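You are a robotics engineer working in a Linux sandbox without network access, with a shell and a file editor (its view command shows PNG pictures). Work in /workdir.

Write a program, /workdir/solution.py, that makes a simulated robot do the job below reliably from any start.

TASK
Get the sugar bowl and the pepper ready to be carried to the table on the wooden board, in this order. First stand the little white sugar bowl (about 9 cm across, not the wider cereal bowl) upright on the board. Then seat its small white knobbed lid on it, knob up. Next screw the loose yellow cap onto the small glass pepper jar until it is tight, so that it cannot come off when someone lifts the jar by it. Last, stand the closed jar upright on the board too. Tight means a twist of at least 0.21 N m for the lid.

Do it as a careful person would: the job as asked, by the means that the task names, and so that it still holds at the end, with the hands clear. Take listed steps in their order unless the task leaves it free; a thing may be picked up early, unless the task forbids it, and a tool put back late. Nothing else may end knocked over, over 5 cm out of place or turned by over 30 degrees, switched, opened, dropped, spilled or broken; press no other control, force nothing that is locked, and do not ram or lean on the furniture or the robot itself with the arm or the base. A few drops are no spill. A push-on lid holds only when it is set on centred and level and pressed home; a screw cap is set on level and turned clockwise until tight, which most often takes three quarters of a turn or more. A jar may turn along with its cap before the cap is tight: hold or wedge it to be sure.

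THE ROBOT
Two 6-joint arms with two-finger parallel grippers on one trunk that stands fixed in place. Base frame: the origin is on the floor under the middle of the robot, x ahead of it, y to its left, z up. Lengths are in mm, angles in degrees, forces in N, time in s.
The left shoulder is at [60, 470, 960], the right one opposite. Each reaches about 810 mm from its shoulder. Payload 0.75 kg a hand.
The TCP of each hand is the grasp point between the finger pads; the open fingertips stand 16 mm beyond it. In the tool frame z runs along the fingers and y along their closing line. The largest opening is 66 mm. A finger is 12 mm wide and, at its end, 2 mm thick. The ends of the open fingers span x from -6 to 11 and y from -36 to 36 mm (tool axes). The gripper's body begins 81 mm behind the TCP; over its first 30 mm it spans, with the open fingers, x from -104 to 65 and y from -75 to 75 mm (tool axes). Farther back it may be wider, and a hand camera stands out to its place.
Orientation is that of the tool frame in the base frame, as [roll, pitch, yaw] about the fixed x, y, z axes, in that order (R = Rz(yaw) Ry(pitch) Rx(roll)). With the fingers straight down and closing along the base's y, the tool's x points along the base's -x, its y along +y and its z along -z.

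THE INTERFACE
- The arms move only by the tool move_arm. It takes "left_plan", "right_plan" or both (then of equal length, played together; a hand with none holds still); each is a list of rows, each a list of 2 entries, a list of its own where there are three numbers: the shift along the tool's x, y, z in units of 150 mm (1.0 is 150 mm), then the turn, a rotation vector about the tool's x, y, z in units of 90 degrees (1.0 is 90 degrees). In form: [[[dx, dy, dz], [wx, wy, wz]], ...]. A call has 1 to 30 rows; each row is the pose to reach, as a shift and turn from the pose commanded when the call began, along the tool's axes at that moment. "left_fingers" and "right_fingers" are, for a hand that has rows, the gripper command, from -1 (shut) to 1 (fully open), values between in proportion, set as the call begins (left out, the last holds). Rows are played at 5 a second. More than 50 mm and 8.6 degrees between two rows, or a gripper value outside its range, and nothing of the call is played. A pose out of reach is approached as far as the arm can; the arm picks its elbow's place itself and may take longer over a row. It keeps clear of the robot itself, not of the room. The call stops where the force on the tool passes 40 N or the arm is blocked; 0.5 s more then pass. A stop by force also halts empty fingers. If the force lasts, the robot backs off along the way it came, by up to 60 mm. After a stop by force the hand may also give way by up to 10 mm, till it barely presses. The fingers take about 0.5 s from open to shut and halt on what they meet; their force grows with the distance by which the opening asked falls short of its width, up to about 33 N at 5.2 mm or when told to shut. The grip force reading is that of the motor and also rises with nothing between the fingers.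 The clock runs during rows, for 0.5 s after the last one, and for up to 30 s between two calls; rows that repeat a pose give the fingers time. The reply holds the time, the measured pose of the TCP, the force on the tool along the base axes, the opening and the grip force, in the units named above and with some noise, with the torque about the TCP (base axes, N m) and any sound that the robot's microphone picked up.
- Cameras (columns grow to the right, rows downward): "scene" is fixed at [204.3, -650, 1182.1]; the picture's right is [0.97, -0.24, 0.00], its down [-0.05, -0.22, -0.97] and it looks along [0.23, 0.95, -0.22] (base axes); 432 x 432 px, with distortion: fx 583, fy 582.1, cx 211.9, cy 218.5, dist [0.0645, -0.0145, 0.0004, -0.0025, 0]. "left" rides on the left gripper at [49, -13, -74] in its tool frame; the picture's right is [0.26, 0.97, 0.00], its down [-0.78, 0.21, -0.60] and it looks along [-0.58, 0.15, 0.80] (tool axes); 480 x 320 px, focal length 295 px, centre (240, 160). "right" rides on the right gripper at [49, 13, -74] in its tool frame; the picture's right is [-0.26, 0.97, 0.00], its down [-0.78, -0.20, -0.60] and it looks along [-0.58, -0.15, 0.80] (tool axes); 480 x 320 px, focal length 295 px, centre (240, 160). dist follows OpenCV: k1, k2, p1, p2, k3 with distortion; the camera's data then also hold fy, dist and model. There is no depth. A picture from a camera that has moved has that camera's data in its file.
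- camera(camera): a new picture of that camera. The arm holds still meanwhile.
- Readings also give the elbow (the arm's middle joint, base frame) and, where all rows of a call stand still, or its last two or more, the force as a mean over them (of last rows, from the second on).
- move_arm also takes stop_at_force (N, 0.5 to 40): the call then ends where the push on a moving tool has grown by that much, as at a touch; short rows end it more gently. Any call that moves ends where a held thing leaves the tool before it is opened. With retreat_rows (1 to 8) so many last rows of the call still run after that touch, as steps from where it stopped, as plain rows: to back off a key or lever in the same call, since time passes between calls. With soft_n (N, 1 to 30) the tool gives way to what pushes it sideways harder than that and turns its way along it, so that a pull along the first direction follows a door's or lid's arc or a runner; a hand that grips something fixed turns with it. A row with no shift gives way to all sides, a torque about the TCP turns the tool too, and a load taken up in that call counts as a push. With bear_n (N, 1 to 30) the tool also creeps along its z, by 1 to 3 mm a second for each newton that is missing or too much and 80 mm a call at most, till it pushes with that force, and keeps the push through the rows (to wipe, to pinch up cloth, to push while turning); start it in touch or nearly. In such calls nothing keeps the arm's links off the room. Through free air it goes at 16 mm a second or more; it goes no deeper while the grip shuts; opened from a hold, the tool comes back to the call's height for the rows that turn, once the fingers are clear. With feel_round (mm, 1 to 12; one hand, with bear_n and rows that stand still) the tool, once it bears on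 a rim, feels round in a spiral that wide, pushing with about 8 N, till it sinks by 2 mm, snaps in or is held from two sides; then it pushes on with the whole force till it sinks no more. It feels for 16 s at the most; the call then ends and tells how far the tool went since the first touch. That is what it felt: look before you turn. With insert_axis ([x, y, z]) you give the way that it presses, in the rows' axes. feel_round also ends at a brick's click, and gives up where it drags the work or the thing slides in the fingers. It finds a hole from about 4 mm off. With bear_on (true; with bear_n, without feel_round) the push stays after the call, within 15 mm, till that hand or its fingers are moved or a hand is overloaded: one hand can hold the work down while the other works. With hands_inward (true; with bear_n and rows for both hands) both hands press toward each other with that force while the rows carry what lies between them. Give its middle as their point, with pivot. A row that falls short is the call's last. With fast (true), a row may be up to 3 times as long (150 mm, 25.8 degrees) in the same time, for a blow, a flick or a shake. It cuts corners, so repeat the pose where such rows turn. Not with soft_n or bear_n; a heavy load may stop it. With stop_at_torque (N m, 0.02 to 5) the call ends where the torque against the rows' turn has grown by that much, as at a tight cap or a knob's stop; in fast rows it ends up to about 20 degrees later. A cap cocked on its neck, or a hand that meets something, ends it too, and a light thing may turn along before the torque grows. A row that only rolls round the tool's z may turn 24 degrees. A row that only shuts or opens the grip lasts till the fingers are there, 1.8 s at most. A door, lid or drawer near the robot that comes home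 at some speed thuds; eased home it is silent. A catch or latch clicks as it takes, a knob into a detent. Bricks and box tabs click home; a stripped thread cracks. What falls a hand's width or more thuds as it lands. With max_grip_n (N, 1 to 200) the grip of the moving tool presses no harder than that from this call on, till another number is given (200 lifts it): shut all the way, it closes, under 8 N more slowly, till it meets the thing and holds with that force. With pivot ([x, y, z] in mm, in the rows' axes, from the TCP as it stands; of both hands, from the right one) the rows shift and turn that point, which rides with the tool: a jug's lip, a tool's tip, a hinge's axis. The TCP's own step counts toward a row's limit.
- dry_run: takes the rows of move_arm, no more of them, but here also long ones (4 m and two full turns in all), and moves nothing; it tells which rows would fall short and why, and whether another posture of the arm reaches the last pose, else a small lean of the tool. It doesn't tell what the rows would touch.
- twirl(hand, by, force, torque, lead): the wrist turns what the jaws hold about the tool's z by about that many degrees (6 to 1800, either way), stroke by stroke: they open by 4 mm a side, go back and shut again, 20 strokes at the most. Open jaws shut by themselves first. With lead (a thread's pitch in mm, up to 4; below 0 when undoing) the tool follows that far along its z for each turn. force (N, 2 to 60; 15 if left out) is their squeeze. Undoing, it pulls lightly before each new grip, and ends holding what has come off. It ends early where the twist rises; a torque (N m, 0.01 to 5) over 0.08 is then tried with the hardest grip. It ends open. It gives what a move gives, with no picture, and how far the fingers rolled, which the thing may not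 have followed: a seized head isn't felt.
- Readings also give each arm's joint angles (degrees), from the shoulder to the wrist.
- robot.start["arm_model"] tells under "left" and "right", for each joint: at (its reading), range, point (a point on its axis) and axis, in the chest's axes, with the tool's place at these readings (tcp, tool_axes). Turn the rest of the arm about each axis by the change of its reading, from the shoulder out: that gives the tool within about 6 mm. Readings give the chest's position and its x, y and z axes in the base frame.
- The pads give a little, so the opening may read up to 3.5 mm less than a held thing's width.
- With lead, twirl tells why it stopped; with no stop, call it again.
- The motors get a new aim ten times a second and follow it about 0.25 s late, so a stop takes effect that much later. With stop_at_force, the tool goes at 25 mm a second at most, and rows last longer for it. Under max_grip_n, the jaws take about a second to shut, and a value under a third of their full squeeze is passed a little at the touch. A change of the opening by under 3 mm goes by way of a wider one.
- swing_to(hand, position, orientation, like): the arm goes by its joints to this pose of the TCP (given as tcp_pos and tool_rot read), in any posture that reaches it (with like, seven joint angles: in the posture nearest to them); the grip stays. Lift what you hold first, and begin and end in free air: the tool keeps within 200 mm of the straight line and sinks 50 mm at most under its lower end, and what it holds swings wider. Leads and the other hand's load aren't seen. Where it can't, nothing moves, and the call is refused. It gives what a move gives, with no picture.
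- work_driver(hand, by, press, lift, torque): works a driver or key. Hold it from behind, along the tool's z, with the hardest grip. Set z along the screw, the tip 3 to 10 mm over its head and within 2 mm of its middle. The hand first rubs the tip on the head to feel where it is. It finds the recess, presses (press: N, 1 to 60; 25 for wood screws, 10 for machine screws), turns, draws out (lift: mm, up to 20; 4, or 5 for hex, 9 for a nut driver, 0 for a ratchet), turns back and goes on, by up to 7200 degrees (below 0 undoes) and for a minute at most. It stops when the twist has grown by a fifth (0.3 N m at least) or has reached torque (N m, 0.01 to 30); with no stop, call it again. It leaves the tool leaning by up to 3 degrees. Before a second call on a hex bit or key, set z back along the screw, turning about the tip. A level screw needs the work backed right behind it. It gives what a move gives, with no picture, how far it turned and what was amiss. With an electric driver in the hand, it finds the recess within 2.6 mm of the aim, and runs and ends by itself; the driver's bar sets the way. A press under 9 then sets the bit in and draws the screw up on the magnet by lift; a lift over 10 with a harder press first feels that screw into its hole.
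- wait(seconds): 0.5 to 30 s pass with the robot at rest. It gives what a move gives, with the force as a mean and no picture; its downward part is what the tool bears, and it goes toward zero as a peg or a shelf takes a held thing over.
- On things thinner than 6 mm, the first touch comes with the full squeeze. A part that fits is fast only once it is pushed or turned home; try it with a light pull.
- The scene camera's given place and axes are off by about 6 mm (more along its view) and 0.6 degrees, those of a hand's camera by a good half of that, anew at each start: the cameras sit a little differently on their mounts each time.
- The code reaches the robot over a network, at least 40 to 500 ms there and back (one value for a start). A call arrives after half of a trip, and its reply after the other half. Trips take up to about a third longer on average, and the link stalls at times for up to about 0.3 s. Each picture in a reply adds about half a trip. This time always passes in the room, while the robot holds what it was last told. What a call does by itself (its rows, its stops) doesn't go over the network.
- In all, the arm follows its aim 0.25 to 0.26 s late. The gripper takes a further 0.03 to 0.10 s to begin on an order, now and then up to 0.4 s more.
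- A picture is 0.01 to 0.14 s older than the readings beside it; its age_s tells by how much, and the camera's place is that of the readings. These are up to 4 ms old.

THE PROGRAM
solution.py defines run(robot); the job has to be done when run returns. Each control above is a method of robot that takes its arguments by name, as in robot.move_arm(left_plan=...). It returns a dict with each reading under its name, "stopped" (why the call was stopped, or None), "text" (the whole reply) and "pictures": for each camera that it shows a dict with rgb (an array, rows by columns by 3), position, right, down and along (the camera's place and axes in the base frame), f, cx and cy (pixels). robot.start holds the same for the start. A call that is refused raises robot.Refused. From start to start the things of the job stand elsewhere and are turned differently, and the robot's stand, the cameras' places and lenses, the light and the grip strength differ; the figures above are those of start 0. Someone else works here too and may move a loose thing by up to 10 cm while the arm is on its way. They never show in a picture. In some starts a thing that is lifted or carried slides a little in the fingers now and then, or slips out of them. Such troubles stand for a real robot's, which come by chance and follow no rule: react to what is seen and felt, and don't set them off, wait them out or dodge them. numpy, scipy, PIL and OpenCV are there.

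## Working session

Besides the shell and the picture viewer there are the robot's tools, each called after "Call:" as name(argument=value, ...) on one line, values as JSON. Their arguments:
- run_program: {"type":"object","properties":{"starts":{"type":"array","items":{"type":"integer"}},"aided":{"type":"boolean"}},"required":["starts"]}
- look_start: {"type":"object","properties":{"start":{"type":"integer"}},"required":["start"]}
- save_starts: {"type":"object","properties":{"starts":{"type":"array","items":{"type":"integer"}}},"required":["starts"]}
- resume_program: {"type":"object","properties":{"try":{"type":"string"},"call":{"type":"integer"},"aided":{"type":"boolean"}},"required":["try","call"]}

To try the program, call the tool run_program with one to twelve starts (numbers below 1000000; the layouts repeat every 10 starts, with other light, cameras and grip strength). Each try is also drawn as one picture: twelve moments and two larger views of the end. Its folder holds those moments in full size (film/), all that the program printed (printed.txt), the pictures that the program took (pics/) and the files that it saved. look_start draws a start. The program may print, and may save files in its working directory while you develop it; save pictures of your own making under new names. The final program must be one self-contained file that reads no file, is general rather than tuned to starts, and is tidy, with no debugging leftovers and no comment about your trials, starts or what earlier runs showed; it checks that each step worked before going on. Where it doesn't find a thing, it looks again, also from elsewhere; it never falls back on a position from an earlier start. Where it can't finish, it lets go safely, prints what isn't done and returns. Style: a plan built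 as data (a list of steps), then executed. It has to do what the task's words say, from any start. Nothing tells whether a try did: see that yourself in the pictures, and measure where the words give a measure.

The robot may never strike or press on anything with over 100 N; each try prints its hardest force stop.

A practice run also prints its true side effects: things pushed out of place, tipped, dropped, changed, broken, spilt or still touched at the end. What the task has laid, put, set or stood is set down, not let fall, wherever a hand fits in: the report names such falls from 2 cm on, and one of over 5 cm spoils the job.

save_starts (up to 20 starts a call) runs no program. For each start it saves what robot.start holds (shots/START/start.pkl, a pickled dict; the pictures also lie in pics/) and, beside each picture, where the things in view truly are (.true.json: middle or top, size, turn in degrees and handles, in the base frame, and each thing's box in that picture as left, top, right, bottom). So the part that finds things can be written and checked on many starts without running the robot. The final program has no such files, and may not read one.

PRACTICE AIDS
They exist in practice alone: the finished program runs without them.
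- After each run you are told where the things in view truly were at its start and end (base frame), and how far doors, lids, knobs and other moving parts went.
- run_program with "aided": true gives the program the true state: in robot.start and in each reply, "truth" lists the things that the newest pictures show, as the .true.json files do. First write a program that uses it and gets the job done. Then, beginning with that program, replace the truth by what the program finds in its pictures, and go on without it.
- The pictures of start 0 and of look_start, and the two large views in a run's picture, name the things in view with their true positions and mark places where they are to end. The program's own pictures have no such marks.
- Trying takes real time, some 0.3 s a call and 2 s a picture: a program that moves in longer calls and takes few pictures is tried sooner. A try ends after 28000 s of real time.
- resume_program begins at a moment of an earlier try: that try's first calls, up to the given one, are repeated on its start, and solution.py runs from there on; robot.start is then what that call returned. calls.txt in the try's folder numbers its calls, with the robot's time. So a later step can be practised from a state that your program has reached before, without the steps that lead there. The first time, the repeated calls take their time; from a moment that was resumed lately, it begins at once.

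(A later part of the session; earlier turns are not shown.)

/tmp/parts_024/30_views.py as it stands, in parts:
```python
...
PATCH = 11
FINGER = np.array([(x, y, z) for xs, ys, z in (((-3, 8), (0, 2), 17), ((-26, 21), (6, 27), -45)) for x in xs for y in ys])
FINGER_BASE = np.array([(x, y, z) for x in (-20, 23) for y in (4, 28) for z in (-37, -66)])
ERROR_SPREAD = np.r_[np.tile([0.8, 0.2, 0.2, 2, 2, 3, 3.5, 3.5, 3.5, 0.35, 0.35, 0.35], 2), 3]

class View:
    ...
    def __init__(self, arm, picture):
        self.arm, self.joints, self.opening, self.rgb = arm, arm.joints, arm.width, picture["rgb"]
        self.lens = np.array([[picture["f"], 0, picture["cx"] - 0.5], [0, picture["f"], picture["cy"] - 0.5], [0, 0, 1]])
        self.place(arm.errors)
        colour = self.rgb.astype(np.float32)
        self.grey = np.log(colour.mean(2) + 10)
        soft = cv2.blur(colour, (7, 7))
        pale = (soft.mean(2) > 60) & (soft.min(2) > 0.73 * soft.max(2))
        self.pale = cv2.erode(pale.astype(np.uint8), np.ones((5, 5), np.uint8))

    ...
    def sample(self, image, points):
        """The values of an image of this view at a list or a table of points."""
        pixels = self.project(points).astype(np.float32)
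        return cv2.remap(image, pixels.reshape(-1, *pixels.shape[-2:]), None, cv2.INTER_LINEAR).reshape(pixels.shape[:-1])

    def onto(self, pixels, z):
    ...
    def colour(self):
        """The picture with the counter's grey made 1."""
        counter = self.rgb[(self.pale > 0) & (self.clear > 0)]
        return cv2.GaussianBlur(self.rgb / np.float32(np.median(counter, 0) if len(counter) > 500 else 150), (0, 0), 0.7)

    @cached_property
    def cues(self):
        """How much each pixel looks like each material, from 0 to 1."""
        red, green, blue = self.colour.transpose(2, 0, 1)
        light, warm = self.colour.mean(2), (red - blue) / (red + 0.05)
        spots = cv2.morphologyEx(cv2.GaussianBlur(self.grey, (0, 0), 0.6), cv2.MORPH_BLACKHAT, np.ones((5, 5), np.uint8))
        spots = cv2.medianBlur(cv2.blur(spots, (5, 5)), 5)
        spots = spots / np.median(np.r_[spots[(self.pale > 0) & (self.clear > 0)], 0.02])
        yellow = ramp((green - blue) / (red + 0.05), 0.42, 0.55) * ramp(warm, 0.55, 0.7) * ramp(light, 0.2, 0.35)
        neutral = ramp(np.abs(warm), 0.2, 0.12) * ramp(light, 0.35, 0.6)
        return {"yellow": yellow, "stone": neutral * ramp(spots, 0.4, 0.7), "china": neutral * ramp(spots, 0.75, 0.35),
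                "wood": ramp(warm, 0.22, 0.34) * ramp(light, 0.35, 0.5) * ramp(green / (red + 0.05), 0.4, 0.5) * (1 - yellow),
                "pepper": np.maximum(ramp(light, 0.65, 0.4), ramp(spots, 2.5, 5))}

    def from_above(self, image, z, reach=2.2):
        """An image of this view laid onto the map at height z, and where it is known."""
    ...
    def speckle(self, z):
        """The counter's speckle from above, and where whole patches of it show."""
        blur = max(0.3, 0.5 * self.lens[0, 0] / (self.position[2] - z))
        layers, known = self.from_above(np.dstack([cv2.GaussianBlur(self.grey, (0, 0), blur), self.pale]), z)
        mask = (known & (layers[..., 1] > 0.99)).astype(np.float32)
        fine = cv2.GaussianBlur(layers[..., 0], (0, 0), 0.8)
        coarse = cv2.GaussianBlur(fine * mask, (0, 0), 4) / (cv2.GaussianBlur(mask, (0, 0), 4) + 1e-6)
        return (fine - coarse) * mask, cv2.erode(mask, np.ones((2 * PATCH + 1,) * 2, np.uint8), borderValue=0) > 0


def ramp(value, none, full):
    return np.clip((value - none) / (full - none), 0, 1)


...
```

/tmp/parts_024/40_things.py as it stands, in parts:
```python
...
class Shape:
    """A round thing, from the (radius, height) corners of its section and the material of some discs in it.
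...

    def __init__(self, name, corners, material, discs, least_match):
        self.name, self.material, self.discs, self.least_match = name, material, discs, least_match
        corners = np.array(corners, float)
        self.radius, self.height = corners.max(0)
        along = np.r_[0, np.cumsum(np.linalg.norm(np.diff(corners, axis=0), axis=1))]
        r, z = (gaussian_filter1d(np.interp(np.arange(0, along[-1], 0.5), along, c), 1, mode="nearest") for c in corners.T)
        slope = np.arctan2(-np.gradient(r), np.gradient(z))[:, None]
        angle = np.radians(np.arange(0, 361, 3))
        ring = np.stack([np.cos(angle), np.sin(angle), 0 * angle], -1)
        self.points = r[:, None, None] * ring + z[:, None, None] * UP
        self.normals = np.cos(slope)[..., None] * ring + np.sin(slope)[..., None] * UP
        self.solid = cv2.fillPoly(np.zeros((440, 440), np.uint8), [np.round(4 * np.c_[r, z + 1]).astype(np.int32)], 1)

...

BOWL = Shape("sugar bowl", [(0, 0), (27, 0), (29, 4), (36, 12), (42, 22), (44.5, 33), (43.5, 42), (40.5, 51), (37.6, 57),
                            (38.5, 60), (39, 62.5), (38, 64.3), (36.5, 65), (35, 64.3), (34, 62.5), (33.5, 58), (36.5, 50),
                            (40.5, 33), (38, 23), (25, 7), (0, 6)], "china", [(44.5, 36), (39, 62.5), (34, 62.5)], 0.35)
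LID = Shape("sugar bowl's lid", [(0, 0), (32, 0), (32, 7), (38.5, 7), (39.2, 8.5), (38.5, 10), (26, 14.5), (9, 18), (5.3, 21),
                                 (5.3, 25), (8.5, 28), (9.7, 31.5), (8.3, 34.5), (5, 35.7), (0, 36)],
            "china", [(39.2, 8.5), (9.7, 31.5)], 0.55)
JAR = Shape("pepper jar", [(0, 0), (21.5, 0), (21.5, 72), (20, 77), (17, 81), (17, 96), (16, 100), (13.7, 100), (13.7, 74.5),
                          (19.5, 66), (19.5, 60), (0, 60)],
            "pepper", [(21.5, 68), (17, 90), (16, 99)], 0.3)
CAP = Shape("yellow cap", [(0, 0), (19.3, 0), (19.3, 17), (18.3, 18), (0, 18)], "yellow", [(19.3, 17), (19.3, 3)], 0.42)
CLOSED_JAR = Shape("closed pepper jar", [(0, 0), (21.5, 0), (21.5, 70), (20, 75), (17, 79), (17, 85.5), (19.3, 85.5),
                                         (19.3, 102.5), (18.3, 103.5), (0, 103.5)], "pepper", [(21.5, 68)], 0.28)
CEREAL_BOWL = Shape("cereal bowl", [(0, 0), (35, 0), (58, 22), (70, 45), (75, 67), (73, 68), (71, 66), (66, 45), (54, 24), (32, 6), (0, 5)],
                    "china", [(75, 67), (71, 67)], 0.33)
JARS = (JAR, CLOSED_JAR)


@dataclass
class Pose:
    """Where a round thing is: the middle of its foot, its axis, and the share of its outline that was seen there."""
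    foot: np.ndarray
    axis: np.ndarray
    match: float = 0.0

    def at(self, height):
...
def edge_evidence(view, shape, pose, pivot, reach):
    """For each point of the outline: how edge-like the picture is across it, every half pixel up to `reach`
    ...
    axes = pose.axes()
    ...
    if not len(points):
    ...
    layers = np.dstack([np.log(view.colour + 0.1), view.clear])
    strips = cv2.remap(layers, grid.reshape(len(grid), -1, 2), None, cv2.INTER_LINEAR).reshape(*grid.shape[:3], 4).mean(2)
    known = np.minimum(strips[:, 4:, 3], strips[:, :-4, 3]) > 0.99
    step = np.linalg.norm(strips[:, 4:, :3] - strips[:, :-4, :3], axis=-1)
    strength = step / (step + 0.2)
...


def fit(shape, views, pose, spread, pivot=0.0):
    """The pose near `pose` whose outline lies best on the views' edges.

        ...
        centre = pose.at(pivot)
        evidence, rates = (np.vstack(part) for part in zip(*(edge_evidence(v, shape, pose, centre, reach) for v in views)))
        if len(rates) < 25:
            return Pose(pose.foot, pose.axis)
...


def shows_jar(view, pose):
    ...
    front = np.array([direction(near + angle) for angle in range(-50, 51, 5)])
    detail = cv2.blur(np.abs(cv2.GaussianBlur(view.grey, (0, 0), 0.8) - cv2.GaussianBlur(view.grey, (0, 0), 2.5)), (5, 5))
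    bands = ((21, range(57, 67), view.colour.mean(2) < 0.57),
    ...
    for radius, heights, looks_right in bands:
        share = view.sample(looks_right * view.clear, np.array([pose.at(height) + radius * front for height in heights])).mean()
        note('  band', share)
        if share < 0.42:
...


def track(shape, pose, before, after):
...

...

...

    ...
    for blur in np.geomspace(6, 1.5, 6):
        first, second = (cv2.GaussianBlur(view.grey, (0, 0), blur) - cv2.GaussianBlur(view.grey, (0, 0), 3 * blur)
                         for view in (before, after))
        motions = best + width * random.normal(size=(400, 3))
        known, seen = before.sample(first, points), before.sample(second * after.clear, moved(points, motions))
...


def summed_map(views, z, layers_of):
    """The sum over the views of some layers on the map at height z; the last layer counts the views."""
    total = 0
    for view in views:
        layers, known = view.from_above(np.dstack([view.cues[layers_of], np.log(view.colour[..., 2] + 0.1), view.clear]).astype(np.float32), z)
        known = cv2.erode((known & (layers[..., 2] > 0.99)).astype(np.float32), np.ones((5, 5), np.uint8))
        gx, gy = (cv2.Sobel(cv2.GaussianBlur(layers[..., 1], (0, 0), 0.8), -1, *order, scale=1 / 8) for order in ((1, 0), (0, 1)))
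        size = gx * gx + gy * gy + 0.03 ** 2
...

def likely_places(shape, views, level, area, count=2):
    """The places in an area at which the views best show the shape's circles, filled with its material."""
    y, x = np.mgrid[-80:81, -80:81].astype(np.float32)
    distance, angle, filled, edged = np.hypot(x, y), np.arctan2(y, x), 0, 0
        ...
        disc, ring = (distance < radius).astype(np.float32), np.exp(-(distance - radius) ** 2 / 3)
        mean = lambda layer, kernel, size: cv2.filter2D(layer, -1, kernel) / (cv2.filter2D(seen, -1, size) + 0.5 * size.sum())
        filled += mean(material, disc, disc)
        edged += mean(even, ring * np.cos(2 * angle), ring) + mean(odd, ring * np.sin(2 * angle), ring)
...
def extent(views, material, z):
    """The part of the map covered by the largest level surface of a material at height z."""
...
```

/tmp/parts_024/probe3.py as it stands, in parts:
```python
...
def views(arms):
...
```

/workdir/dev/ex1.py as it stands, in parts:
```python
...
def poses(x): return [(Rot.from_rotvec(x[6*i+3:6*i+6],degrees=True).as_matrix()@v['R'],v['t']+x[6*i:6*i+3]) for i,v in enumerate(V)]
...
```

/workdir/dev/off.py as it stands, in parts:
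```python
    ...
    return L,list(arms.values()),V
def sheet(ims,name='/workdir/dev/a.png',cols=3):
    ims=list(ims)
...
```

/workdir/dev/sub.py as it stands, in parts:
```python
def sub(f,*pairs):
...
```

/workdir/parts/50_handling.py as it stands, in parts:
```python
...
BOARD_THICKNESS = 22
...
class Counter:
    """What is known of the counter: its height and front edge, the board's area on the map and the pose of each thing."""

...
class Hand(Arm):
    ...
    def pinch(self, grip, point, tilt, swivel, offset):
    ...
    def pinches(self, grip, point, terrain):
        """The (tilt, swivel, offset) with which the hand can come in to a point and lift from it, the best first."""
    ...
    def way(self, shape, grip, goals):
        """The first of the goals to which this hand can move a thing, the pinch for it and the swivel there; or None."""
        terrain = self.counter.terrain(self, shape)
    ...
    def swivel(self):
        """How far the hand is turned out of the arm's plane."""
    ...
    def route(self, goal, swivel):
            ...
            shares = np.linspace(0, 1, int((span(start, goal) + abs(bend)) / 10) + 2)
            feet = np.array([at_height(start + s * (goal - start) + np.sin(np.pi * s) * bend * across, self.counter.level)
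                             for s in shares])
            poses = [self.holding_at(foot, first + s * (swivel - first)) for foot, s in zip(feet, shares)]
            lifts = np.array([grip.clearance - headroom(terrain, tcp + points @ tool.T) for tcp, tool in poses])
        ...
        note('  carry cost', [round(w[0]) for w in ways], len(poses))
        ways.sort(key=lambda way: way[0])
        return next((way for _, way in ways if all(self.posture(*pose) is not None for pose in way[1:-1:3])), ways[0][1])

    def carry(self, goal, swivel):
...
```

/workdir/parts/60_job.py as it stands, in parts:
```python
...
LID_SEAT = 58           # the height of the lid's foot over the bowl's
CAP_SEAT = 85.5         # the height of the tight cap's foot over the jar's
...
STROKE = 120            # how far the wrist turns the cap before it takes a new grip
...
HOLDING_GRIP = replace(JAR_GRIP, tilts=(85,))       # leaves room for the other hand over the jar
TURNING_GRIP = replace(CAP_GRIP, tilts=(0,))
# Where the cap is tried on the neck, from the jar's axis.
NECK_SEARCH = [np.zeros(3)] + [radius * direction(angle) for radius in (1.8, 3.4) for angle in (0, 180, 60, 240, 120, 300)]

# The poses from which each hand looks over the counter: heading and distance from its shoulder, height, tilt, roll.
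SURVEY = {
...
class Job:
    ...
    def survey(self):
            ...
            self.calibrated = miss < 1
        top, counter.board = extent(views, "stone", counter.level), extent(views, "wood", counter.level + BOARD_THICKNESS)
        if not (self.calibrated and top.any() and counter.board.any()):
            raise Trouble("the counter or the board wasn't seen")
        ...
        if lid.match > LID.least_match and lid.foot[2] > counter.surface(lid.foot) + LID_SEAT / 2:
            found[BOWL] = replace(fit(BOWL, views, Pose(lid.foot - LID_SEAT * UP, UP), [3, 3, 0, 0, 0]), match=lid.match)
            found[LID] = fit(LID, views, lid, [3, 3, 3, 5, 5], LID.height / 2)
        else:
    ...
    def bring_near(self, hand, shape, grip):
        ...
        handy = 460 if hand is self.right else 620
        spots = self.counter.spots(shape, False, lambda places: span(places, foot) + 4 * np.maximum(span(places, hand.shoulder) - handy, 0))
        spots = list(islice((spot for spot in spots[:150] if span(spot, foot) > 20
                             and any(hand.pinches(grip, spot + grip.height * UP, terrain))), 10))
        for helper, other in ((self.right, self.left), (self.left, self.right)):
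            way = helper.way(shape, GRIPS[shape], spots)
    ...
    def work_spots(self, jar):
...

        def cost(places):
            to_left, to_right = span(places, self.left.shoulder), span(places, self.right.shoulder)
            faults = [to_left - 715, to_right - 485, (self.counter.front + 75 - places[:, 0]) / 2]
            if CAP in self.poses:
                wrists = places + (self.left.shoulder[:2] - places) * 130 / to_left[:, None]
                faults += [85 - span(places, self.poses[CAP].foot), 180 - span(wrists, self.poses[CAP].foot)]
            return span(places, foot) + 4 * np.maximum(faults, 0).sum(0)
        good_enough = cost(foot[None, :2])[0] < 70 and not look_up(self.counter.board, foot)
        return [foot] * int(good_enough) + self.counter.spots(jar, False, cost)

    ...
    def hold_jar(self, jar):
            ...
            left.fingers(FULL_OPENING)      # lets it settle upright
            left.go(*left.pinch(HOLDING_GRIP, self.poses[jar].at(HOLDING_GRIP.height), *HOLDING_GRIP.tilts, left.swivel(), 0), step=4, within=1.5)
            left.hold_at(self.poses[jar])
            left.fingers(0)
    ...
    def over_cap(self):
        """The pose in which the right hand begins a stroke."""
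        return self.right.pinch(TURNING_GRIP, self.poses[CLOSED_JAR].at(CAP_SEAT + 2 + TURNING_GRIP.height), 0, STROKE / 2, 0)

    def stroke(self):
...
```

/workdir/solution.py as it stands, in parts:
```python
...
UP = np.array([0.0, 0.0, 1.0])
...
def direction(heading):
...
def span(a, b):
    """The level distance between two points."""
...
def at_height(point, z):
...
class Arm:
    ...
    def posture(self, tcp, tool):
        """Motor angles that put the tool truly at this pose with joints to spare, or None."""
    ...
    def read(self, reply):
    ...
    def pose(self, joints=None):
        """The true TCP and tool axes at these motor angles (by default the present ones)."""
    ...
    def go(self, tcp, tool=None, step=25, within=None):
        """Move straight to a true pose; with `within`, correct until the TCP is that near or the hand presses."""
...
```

```bash
cd /workdir; cat > /tmp/e4.py <<'EOF'
import sys; sys.path.insert(0,'/workdir/dev')
from sub import sub
sub('30_views.py',
('''FINGER = np.array([(x, y, z) for xs, ys, z in (((-3, 8), (0, 2), 17), ((-26, 21), (6, 27), -45)) for x in xs for y in ys])
FINGER_BASE = np.array([(x, y, z) for x in (-20, 23) for y in (4, 28) for z in (-37, -66)])
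''','''FINGER = np.array([*product((-3, 8), (0, 2), [17]), *product((-26, 21), (6, 27), [-45])])       # its corners
FINGER_BASE = np.array([*product((-20, 23), (4, 28), (-37, -66))])
'''),
('''        self.lens = np.array([[picture["f"], 0, picture["cx"] - 0.5], [0, picture["f"], picture["cy"] - 0.5], [0, 0, 1]])
''','''        f, cx, cy = picture["f"], picture["cx"] - 0.5, picture["cy"] - 0.5
        self.lens = np.array([[f, 0, cx], [0, f, cy], [0, 0, 1]])
'''),
('''        return cv2.remap(image, pixels.reshape(-1, *pixels.shape[-2:]), None, cv2.INTER_LINEAR).reshape(pixels.shape[:-1])
''','''        table = pixels.reshape(-1, *pixels.shape[-2:])
        return cv2.remap(image, table, None, cv2.INTER_LINEAR).reshape(pixels.shape[:-1])
'''),
('''        return cv2.GaussianBlur(self.rgb / np.float32(np.median(counter, 0) if len(counter) > 500 else 150), (0, 0), 0.7)
''','''        return blurred(self.rgb / np.float32(np.median(counter, 0) if len(counter) > 500 else 150), 0.7)
'''),
('''cv2.morphologyEx(cv2.GaussianBlur(self.grey, (0, 0), 0.6), cv2''','''cv2.morphologyEx(blurred(self.grey, 0.6), cv2'''),
('''        return {"yellow": yellow, "stone": neutral * ramp(spots, 0.4, 0.7), "china": neutral * ramp(spots, 0.75, 0.35),
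                "wood": ramp(warm, 0.22, 0.34) * ramp(light, 0.35, 0.5) * ramp(green / (red + 0.05), 0.4, 0.5) * (1 - yellow),
                "pepper": np.maximum(ramp(light, 0.65, 0.4), ramp(spots, 2.5, 5))}
''','''        brown = ramp(warm, 0.22, 0.34) * ramp(light, 0.35, 0.5) * ramp(green / (red + 0.05), 0.4, 0.5)
        return {"yellow": yellow, "stone": neutral * ramp(spots, 0.4, 0.7), "china": neutral * ramp(spots, 0.75, 0.35),
                "wood": brown * (1 - yellow), "pepper": np.maximum(ramp(light, 0.65, 0.4), ramp(spots, 2.5, 5))}
'''),
('cv2.GaussianBlur(self.grey, (0, 0), blur), self.pale','blurred(self.grey, blur), self.pale'),
('cv2.GaussianBlur(layers[..., 0], (0, 0), 0.8)','blurred(layers[..., 0], 0.8)'),
('cv2.GaussianBlur(fine * mask, (0, 0), 4) / (cv2.GaussianBlur(mask, (0, 0), 4) + 1e-6)','blurred(fine * mask, 4) / (blurred(mask, 4) + 1e-6)'),
('''def ramp(value''','''def blurred(image, width):
    return cv2.GaussianBlur(image, (0, 0), width)


def ramp(value'''),
)
s=open('/workdir/parts/40_things.py').read()
a=s.index('BOWL = Shape("sugar'); b=s.index('JARS = (')
s=s[:a]+'''BOWL = Shape(
    "sugar bowl", "china", least_match=0.35, discs=[(44.5, 36), (39, 62.5), (34, 62.5)],
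    corners=[(0, 0), (27, 0), (29, 4), (36, 12), (42, 22), (44.5, 33), (43.5, 42), (40.5, 51), (37.6, 57), (38.5, 60),
             (39, 62.5), (38, 64.3), (36.5, 65), (35, 64.3), (34, 62.5), (33.5, 58), (36.5, 50), (40.5, 33), (38, 23),
             (25, 7), (0, 6)])
LID = Shape(
    "sugar bowl's lid", "china", least_match=0.55, discs=[(39.2, 8.5), (9.7, 31.5)],
    corners=[(0, 0), (32, 0), (32, 7), (38.5, 7), (39.2, 8.5), (38.5, 10), (26, 14.5), (9, 18), (5.3, 21), (5.3, 25),
             (8.5, 28), (9.7, 31.5), (8.3, 34.5), (5, 35.7), (0, 36)])
JAR = Shape(
    "pepper jar", "pepper", least_match=0.3, discs=[(21.5, 68), (17, 90), (16, 99)],
    corners=[(0, 0), (21.5, 0), (21.5, 72), (20, 77), (17, 81), (17, 96), (16, 100), (13.7, 100), (13.7, 74.5),
             (19.5, 66), (19.5, 60), (0, 60)])
CAP = Shape(
    "yellow cap", "yellow", least_match=0.42, discs=[(19.3, 17), (19.3, 3)],
    corners=[(0, 0), (19.3, 0), (19.3, 17), (18.3, 18), (0, 18)])
CLOSED_JAR = Shape(
    "closed pepper jar", "pepper", least_match=0.28, discs=[(21.5, 68)],
    corners=[(0, 0), (21.5, 0), (21.5, 70), (20, 75), (17, 79), (17, 85.5), (19.3, 85.5), (19.3, 102.5), (18.3, 103.5),
             (0, 103.5)])
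CEREAL_BOWL = Shape(
    "cereal bowl", "china", least_match=0.33, discs=[(75, 67), (71, 67)],
    corners=[(0, 0), (35, 0), (58, 22), (70, 45), (75, 67), (73, 68), (71, 66), (66, 45), (54, 24), (32, 6), (0, 5)])
'''+s[b:]
open('/workdir/parts/40_things.py','w').write(s)
sub('40_things.py',
('def __init__(self, name, corners, material, discs, least_match):','def __init__(self, name, material, least_match, discs, corners):'),
('''        r, z = (gaussian_filter1d(np.interp(np.arange(0, along[-1], 0.5), along, c), 1, mode="nearest") for c in corners.T)
''','''        stations = np.arange(0, along[-1], 0.5)
        r, z = (gaussian_filter1d(np.interp(stations, along, values), 1, mode="nearest") for values in corners.T)
'''),
('''    strips = cv2.remap(layers, grid.reshape(len(grid), -1, 2), None, cv2.INTER_LINEAR).reshape(*grid.shape[:3], 4).mean(2)
''','''    strips = cv2.remap(layers, grid.reshape(len(grid), -1, 2), None, cv2.INTER_LINEAR)
    strips = strips.reshape(*grid.shape[:3], 4).mean(2)
'''),
('''        evidence, rates = (np.vstack(part) for part in zip(*(edge_evidence(v, shape, pose, centre, reach) for v in views)))
''','''        evidence, rates = map(np.vstack, zip(*(edge_evidence(view, shape, pose, centre, reach) for view in views)))
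'''),
('cv2.GaussianBlur(view.grey, (0, 0), 0.8) - cv2.GaussianBlur(view.grey, (0, 0), 2.5)','blurred(view.grey, 0.8) - blurred(view.grey, 2.5)'),
('''        share = view.sample(looks_right * view.clear, np.array([pose.at(height) + radius * front for height in heights])).mean()
''','''        band = np.array([pose.at(height) + radius * front for height in heights])
        share = view.sample(looks_right * view.clear, band).mean()
'''),
('''        first, second = (cv2.GaussianBlur(view.grey, (0, 0), blur) - cv2.GaussianBlur(view.grey, (0, 0), 3 * blur)
                         for view in (before, after))
''','''        first, second = (blurred(view.grey, blur) - blurred(view.grey, 3 * blur) for view in (before, after))
'''),
('''def summed_map(views, z, layers_of):
    """The sum over the views of some layers on the map at height z; the last layer counts the views."""
''','''def summed_map(views, z, material):
    """Layers of the map at height z, summed over the views: the material, two for the edges' direction, and a count."""
'''),
('''        layers, known = view.from_above(np.dstack([view.cues[layers_of], np.log(view.colour[..., 2] + 0.1), view.clear]).astype(np.float32), z)
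''','''        layers = np.dstack([view.cues[material], np.log(view.colour[..., 2] + 0.1), view.clear])
        layers, known = view.from_above(layers.astype(np.float32), z)
'''),
('cv2.GaussianBlur(layers[..., 1], (0, 0), 0.8)','blurred(layers[..., 1], 0.8)'),
('''    y, x = np.mgrid[-80:81''','''    def mean(layer, kernel, size):
        return cv2.filter2D(layer, -1, kernel) / (cv2.filter2D(seen, -1, size) + 0.5 * size.sum())

    y, x = np.mgrid[-80:81'''),
('''        mean = lambda layer, kernel, size: cv2.filter2D(layer, -1, kernel) / (cv2.filter2D(seen, -1, size) + 0.5 * size.sum())
''',''),
)
sub('50_handling.py',
('''"""What is known of the counter: its height and front edge, the board's area on the map and the pose of each thing."""''','''"""What is known of the counter: its height and front edge, the board's area on the map and each thing's pose."""'''),
('''"""The first of the goals to which this hand can move a thing, the pinch for it and the swivel there; or None."""''','''"""The first goal to which this hand can move a thing, the pinch for it and the swivel there; or None."""'''),
('''            feet = np.array([at_height(start + s * (goal - start) + np.sin(np.pi * s) * bend * across, self.counter.level)
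                             for s in shares])
''','''            feet = start + np.outer(shares, goal - start) + np.outer(np.sin(np.pi * shares), bend * across)
            feet[:, 2] = self.counter.level
'''),
('''        ways.sort(key=lambda way: way[0])
        return next((way for _, way in ways if all(self.posture(*pose) is not None for pose in way[1:-1:3])), ways[0][1])
''','''        ways = [way for _, way in sorted(ways, key=lambda way: way[0])]
        return next((way for way in ways if all(self.posture(*pose) is not None for pose in way[1:-1:3])), ways[0])
'''),
)
sub('60_job.py',
('''NECK_SEARCH = [np.zeros(3)] + [radius * direction(angle) for radius in (1.8, 3.4) for angle in (0, 180, 60, 240, 120, 300)]
''','''NECK_SEARCH = [np.zeros(3)] + [radius * direction(angle)
                               for radius, angle in product((1.8, 3.4), (0, 180, 60, 240, 120, 300))]
'''),
('''        top, counter.board = extent(views, "stone", counter.level), extent(views, "wood", counter.level + BOARD_THICKNESS)
''','''        top = extent(views, "stone", counter.level)
        counter.board = extent(views, "wood", counter.level + BOARD_THICKNESS)
'''),
('''            found[BOWL] = replace(fit(BOWL, views, Pose(lid.foot - LID_SEAT * UP, UP), [3, 3, 0, 0, 0]), match=lid.match)
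''','''            bowl = fit(BOWL, views, Pose(lid.foot - LID_SEAT * UP, UP), [3, 3, 0, 0, 0])
            found[BOWL] = replace(bowl, match=lid.match)
'''),
('''        spots = self.counter.spots(shape, False, lambda places: span(places, foot) + 4 * np.maximum(span(places, hand.shoulder) - handy, 0))
        spots = list(islice((spot for spot in spots[:150] if span(spot, foot) > 20
                             and any(hand.pinches(grip, spot + grip.height * UP, terrain))), 10))
''','''
        def cost(places):
            return span(places, foot) + 4 * np.maximum(span(places, hand.shoulder) - handy, 0)

        def suits(spot):
            return span(spot, foot) > 20 and any(hand.pinches(grip, spot + grip.height * UP, terrain))

        spots = list(islice(filter(suits, self.counter.spots(shape, False, cost)[:150]), 10))
'''),
('''            return span(places, foot) + 4 * np.maximum(faults, 0).sum(0)
''','''            return span(places, foot) + 4 * np.maximum(faults, 0).sum(0)

'''),
('''            left.go(*left.pinch(HOLDING_GRIP, self.poses[jar].at(HOLDING_GRIP.height), *HOLDING_GRIP.tilts, left.swivel(), 0), step=4, within=1.5)
''','''            point = self.poses[jar].at(HOLDING_GRIP.height)
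            left.go(*left.pinch(HOLDING_GRIP, point, *HOLDING_GRIP.tilts, left.swivel(), 0), step=4, within=1.5)
'''),
('''        return self.right.pinch(TURNING_GRIP, self.poses[CLOSED_JAR].at(CAP_SEAT + 2 + TURNING_GRIP.height), 0, STROKE / 2, 0)
''','''        point = self.poses[CLOSED_JAR].at(CAP_SEAT + 2 + TURNING_GRIP.height)
        return self.right.pinch(TURNING_GRIP, point, 0, STROKE / 2, 0)
'''),
)
EOF
python3 /tmp/e4.py && python3 dev/final.py && sed -n '/^# -* the job/,$p' solution.py
```

```text
1378 lines
# ---------------------------------------------------------------- the job

LID_SEAT = 58           # the height of the lid's foot over the bowl's
CAP_SEAT = 85.5         # the height of the tight cap's foot over the jar's
THREAD_START = 89       # the same where the cap is just set on
CAP_LEAD = 1.1          # how far a held cap lags behind where it is seen, along the tool's x
TWIST = 0.28            # N m; what counts as tight, and the wrist's friction on top of it
STROKE = 120            # how far the wrist turns the cap before it takes a new grip
STROKE_OPENING = 54
TRIES = 8
HOLDING_GRIP = replace(JAR_GRIP, tilts=(85,))       # leaves room for the other hand over the jar
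TURNING_GRIP = replace(CAP_GRIP, tilts=(0,))

# Where the cap is tried on the neck, from the jar's axis.
NECK_SEARCH = [np.zeros(3)] + [radius * direction(angle)
                               for radius, angle in product((1.8, 3.4), (0, 180, 60, 240, 120, 300))]

# The poses from which each hand looks over the counter: heading and distance from its shoulder, height, tilt, roll.
SURVEY = {
    "right": [(30, 300, 270, -10, 0), (52, 390, 260, -10, 40), (58, 450, 210, -5, 60), (45, 480, 190, 0, 130),
              (50, 520, 170, 25, 0), (42, 470, 190, -5, -70), (40, 380, 170, -18, -20)],
    "left": [(-25, 280, 290, -12, 0), (-48, 360, 280, -10, -58), (-60, 500, 170, 0, -75), (-58, 450, 210, -5, -28),
             (-57, 560, 170, 25, 0), (-52, 490, 180, 0, 78), (-50, 420, 180, -15, 30), (-20, 420, 220, -5, 60)],
}


class Job:
    """The steps of the job, and the checks that tell whether each is done."""

    def __init__(self, robot):
        self.robot = robot
        self.counter = Counter()
        self.poses = self.counter.poses
        self.left, self.right = Hand(robot, "left", self.counter), Hand(robot, "right", self.counter)
        self.calibrated = self.tightened = False
        self.shifts = cycle((0, 1, -1))

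    # -------- finding the things

    def survey(self):
        """Look over the whole counter, each time from other places, and find everything anew."""
        counter, views, shift = self.counter, [], next(self.shifts)
        for shape in filter(self.on_board, (BOWL, CLOSED_JAR)):
            views += self.left.look_around(self.poses[shape].at(shape.height))
        self.left.park()
        for hand in (self.right, self.left):
            for heading, distance, height, tilt, roll in SURVEY[hand.name]:
                tcp = at_height(hand.shoulder + distance * direction(heading + 6 * shift), counter.level + height)
                hand.swing(tcp, hand.facing(tcp, tilt, roll - 20 * shift))
                views.append(hand.look())
            hand.park()
        if not self.calibrated:
            counter.level, miss = calibrate(counter.hands, views, counter.level)
            self.calibrated = miss < 1
        top = extent(views, "stone", counter.level)
        counter.board = extent(views, "wood", counter.level + BOARD_THICKNESS)
        if not (self.calibrated and top.any() and counter.board.any()):
            raise Trouble("the counter or the board wasn't seen")
        counter.front = MAP_ORIGIN[0] + np.percentile(top.argmax(1)[top.any(1)], 30)
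        self.poses.clear()
        lid, cap = self.find(LID, views, LID_SEAT), self.find(CAP, views, CAP_SEAT)
        found = {CEREAL_BOWL: self.find(CEREAL_BOWL, views)}
        if lid.match > LID.least_match and lid.foot[2] > counter.surface(lid.foot) + LID_SEAT / 2:
            bowl = fit(BOWL, views, Pose(lid.foot - LID_SEAT * UP, UP), [3, 3, 0, 0, 0])
            found[BOWL] = replace(bowl, match=lid.match)
            found[LID] = fit(LID, views, lid, [3, 3, 3, 5, 5], LID.height / 2)
        else:
            found.update({BOWL: self.find(BOWL, views), LID: lid})
        if cap.match > CAP.least_match and cap.foot[2] > counter.surface(cap.foot) + CAP_SEAT / 2:
            found[CLOSED_JAR] = replace(cap, foot=cap.foot - CAP_SEAT * UP)
        else:
            found.update({JAR: self.find(JAR, views), CAP: cap})
        self.poses.update({shape: pose for shape, pose in found.items() if pose.match > shape.least_match})

    def find(self, shape, views, seat=0):
        """The best match for a thing that stands on the counter or the board, or at the height `seat` over them."""
        counter = self.counter
        surfaces = ((counter.level, (MAP[..., 0] > counter.front) & ~counter.board),
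                    (counter.level + BOARD_THICKNESS, counter.board))
        poses = [fit(shape, views, Pose(place, UP), [5, 5, 2 if height else 0, 0, 0])
                 for height, (level, area) in product({0, seat}, surfaces)
                 for place in likely_places(shape, views, level + height, area)]
        return max(poses, key=lambda pose: pose.match)

    def need(self, *shapes):
        for shape in shapes:
            if shape not in self.poses:
                raise Trouble(f"the {shape.name} wasn't found")

    def refit(self, shape, views, spread, before=None):
        """Fit a thing anew where it should be."""
        before = before or self.poses[shape]
        pose = fit(shape, views, before, spread, shape.height / 2)
        if pose.match < 0.85 * shape.least_match:
            raise Trouble(f"the {shape.name} isn't where it should be")
        return pose

    def inspect(self, hand, shape):
        """Look at a standing thing from close by."""
        views = hand.look_around(self.poses[shape].at(0.7 * shape.height))
        self.poses[shape] = self.refit(shape, views, [4, 4, 0, 0, 0])

    def inspect_lid(self):
        self.poses[LID] = self.refit(LID, self.left.look_around(self.poses[LID].foot), [3, 3, 3, 5, 5])

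    def inspect_jar(self):
        """See that the closed jar stands, with its cap low and level."""
        views = self.left.look_around(self.poses[CLOSED_JAR].at(CAP_SEAT))
        self.poses[CLOSED_JAR] = jar = self.refit(CLOSED_JAR, views, [4, 4, 0, 0, 0])
        cap = self.refit(CAP, views, [2, 2, 3, 4, 4], Pose(jar.at(CAP_SEAT), UP))
        self.tightened &= cap.foot[2] < jar.foot[2] + CAP_SEAT + 4 and lean(cap.axis) < 5

    # -------- moving the things

    def move(self, hand, shape, grip, goals):
        """Set a thing down on the first goal that suits the hand, which keeps hold of it."""
        way = hand.way(shape, grip, goals)
        if way is None:
            self.bring_near(hand, shape, grip)
            way = hand.way(shape, grip, goals)
        if way is None:
            raise Trouble(f"the {hand.name} hand has no way to move the {shape.name}")
        self.transfer(hand, shape, grip, *way)

    def transfer(self, hand, shape, grip, goal, pinch, swivel):
        hand.take(shape, grip, pinch)
        if goal is self.poses[shape].foot:
            return
        hand.lift(10, step=4)
        hand.carry(goal, swivel)
        hand.set_down(goal)

    def bring_near(self, hand, shape, grip):
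        """Move a thing, by either hand, to where `hand` can get at it with this grip."""
        foot, terrain = self.poses[shape].foot, self.counter.terrain(hand, shape)
        handy = 460 if hand is self.right else 620

        def cost(places):
            return span(places, foot) + 4 * np.maximum(span(places, hand.shoulder) - handy, 0)

        def suits(spot):
            return span(spot, foot) > 20 and any(hand.pinches(grip, spot + grip.height * UP, terrain))

        spots = list(islice(filter(suits, self.counter.spots(shape, False, cost)[:150]), 10))
        for helper, other in ((self.right, self.left), (self.left, self.right)):
            way = helper.way(shape, GRIPS[shape], spots)
            if way:
                other.park()
                self.transfer(helper, shape, GRIPS[shape], *way)
                helper.let_go()
                self.inspect(helper, shape)
                helper.park()
                return
        raise Trouble(f"neither hand can get at the {shape.name}")

    def board_spots(self, shape, shift):
        wish = MAP[self.counter.board].mean(0) + shift
        return self.counter.spots(shape, True, lambda places: span(places, wish))

    def work_spots(self, jar):
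        """Places for the jar at which the left hand can hold it while the right one gets the cap and turns it."""
        foot = self.poses[jar].foot

        def cost(places):
            to_left, to_right = span(places, self.left.shoulder), span(places, self.right.shoulder)
            faults = [to_left - 715, to_right - 485, (self.counter.front + 75 - places[:, 0]) / 2]
            if CAP in self.poses:
                wrists = places + (self.left.shoulder[:2] - places) * 130 / to_left[:, None]
                faults += [85 - span(places, self.poses[CAP].foot), 180 - span(wrists, self.poses[CAP].foot)]
            return span(places, foot) + 4 * np.maximum(faults, 0).sum(0)

        good_enough = cost(foot[None, :2])[0] < 70 and not look_up(self.counter.board, foot)
        return [foot] * int(good_enough) + self.counter.spots(jar, False, cost)

    def cap_pinch(self, *ignored):
        terrain = self.counter.terrain(self.right, CAP, *ignored)
        return next(self.right.pinches(TURNING_GRIP, self.poses[CAP].at(TURNING_GRIP.height), terrain), None)

    def hold_jar(self, jar):
        """Have the left hand hold the jar upright and down on the counter, where the right one can work on it."""
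        left, before = self.left, self.poses[jar]
        self.move(left, jar, HOLDING_GRIP, self.work_spots(jar))
        if self.poses[jar] is not before:
            left.fingers(FULL_OPENING)      # lets it settle upright
            point = self.poses[jar].at(HOLDING_GRIP.height)
            left.go(*left.pinch(HOLDING_GRIP, point, *HOLDING_GRIP.tilts, left.swivel(), 0), step=4, within=1.5)
            left.hold_at(self.poses[jar])
            left.fingers(0)
        left.go(*left.holding_at(self.poses[jar].foot - 5 * UP, left.swivel()), step=3)
        self.inspect(self.right, jar)
        self.pause()
        left.hold_at(self.poses[jar])

    def pause(self):
        """Let things come to rest, and read both arms."""
        reply = self.robot.wait(seconds=1)
        for hand in self.counter.hands:
            hand.notice(reply)

    def follow_jar(self):
        """The held jar's pose; the left hand gives way with it when it is pushed."""
        self.pause()
        jar = self.poses[self.left.held]
        jar.foot = at_height(self.left.load().at(HOLDING_GRIP.height), jar.foot[2])
        return jar

    def set_cap_on(self):
        right, jar, pinch = self.right, self.poses[JAR], self.cap_pinch()
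        if pinch is None:
            raise Trouble("the right hand can't get at the cap")
        self.tightened = False
        right.take(CAP, TURNING_GRIP, pinch)
        right.lift(10, step=4)
        right.carry(jar.at(JAR.height), STROKE / 2)
        for shift in NECK_SEARCH:
            right.check_load()
            jar = self.follow_jar()
            tcp, tool = right.holding_at(jar.at(JAR.height + 4) + shift, STROKE / 2)
            right.go(tcp + CAP_LEAD * tool[:, 0], tool, step=6, within=0.7)
            right.sink(right.load().foot[2] - jar.foot[2] - THREAD_START + 2)
            self.pause()
            if right.load().foot[2] < jar.foot[2] + THREAD_START + 5:
                self.poses[CLOSED_JAR] = self.poses.pop(JAR)
                del self.poses[CAP]
                self.left.held, right.held = CLOSED_JAR, None
                right.fingers(STROKE_OPENING)       # lets it settle level
                return
            right.lift(10, step=4)
        raise Trouble("the cap doesn't go onto the neck")

    def over_cap(self):
        """The pose in which the right hand begins a stroke."""
        point = self.poses[CLOSED_JAR].at(CAP_SEAT + 2 + TURNING_GRIP.height)
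        return self.right.pinch(TURNING_GRIP, point, 0, STROKE / 2, 0)

    def stroke(self):
        """Turn the cap as far as the wrist goes or the cap allows; gives the angle and whether the cap resisted."""
        right = self.right
        self.follow_jar()
        right.go(*self.over_cap(), step=6, within=1)
        if not CAP_GRIP.widths[0] < right.fingers(0) < CAP_GRIP.widths[1]:
            raise Trouble("the cap isn't on the jar")
        right.sink(5)       # a light push makes the thread take
        first = right.joints[5]
        stopped = right.roll(STROKE, stop_at_torque=TWIST)["stopped"]
        if stopped and "torque" not in stopped:
            raise Trouble(f"the right hand was {stopped}")
        for _ in range(3 if stopped else 0):        # takes up the twist that the stop has let go
            right.roll(4)
            if -right.twist > 1.2 * TWIST:
                break
        angle, twist = right.joints[5] - first, -right.twist
        right.fingers(STROKE_OPENING)
        right.roll(-angle)
        return angle, bool(stopped) and twist > TWIST

    def tighten(self):
        """Turn the cap until it resists. A cocked one resists early, but settles when it is let go."""
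        turned = in_a_row = 0
        for _ in range(10):
            angle, resisted = self.stroke()
            turned, in_a_row = turned + angle, in_a_row + 1 if resisted else 0
            self.tightened = in_a_row >= (1 if turned > 200 else 2)
            if self.tightened:
                break
        self.right.lift(30)
        self.right.fingers(FULL_OPENING)
        self.right.park()

    def clear_hands(self):
        """Put down what the hands hold and take them away, as far as that can be done."""
        for hand in (self.right, self.left):
            for action in (hand.put_back, hand.let_go, hand.rise, hand.park):
                try:
                    action()
                except (Trouble, self.robot.Refused) as trouble:
                    print(f"Trouble: {trouble}")

    # -------- the steps

    def stand_bowl(self):
        self.need(BOWL)
        self.move(self.left, BOWL, RIM_GRIP, self.board_spots(BOWL, [30, 65]))
        self.left.let_go()
        self.inspect(self.left, BOWL)

    def seat_lid(self):
        self.need(LID)
        self.move(self.left, LID, KNOB_GRIP, [self.poses[BOWL].at(LID_SEAT)])
        self.left.let_go()
        self.inspect_lid()

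    def screw_cap(self):
        if CLOSED_JAR not in self.poses:
            self.need(JAR, CAP)
            if self.cap_pinch(JAR) is None:
                self.bring_near(self.right, CAP, TURNING_GRIP)
            self.hold_jar(JAR)
            self.set_cap_on()
        else:
            self.hold_jar(CLOSED_JAR)
            tcp, tool = self.over_cap()
            self.right.travel(tcp + 40 * UP, tool)
            self.right.fingers(STROKE_OPENING)
        self.tighten()
        self.left.let_go()      # the twist may have rolled the jar out of the grip
        self.inspect_jar()

    def stand_jar(self):
        self.move(self.left, CLOSED_JAR, JAR_GRIP, self.board_spots(CLOSED_JAR, [-10, -90]))
        self.left.let_go()
        self.inspect_jar()

    # -------- the checks

    def on_board(self, shape):
        pose = self.poses.get(shape)
        return (pose is not None and abs(pose.foot[2] - self.counter.level - BOARD_THICKNESS) < 6
                and look_up(inset(self.counter.board), pose.foot) > shape.radius)

    def bowl_stands(self):
        return self.on_board(BOWL)

    def lid_is_seated(self):
        if BOWL not in self.poses or LID not in self.poses:
            return False
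        seat, lid = self.poses[BOWL].at(LID_SEAT), self.poses[LID]
        return span(lid.foot, seat) < 7 and abs(lid.foot[2] - seat[2]) < 4.5 and lean(lid.axis) < 3.5

    def cap_is_tight(self):
        return self.tightened and CLOSED_JAR in self.poses

    def jar_stands(self):
        return self.on_board(CLOSED_JAR)


# Each step: what it is, how it is done, and how to tell that it is done.
PLAN = [
    ("stand the sugar bowl on the board", Job.stand_bowl, Job.bowl_stands),
    ("seat the lid on the sugar bowl", Job.seat_lid, Job.lid_is_seated),
    ("screw the cap tight onto the pepper jar", Job.screw_cap, Job.cap_is_tight),
    ("stand the pepper jar on the board", Job.stand_jar, Job.jar_stands),
]


def run(robot):
    job = Job(robot)
    for _ in range(TRIES):
        try:
            job.survey()
            for name, do, is_done in PLAN:
                if not is_done(job):
                    do(job)
                if not is_done(job):
                    raise Trouble(f"couldn't {name}")
            job.inspect_lid()
            job.clear_hands()
            if all(is_done(job) for _, _, is_done in PLAN):
                print("Done.")
                return
        except (Trouble, robot.Refused) as trouble:
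            print(f"Trouble: {trouble}")
            job.clear_hands()
    print("Not done:", "; ".join(name for name, _, is_done in PLAN if not is_done(job)))
```

```bash
cd /workdir && python3 -c "import solution; print('ok')" && wc -l solution.py && ls && ls dev parts
```

```text
ok
1378 solution.py
dev
parts
parts_old
pics
runs
shots
solution.py
start0
dev:
__pycache__
a.png
base.py
build.sh
cal005.pkl
cal_005_start0.pkl
cal_006_start1.pkl
cal_006_start15.pkl
cal_006_start2.pkl
cal_006_start3.pkl
cal_006_start4.pkl
cal_006_start6.pkl
cal_006_start7.pkl
cal_006_start9.pkl
cmd.py
cue.py
ex1.py
ex2.py
ex3.py
ex4.py
ex5.py
ex6.py
final.py
fm.py
fm2.py
fr.py
gap.py
hand_cases.py
hc.py
lat.py
loc0.py
n.sh
neck.py
o1
o2
off.py
plot.py
prep.py
pres.py
reach.py
resume.py
st.py
sub.py
sum.py
sv.py
t1.py
t2.py
t3.py
tr.py

parts:
10_head.py
20_arm.py
30_views.py
40_things.py
50_handling.py
60_job.py
hook.py
probe1.py
probe2.py
probe3.py
probe4.py
probe5.py
probe6.py
probe7.py
probe8.py
```

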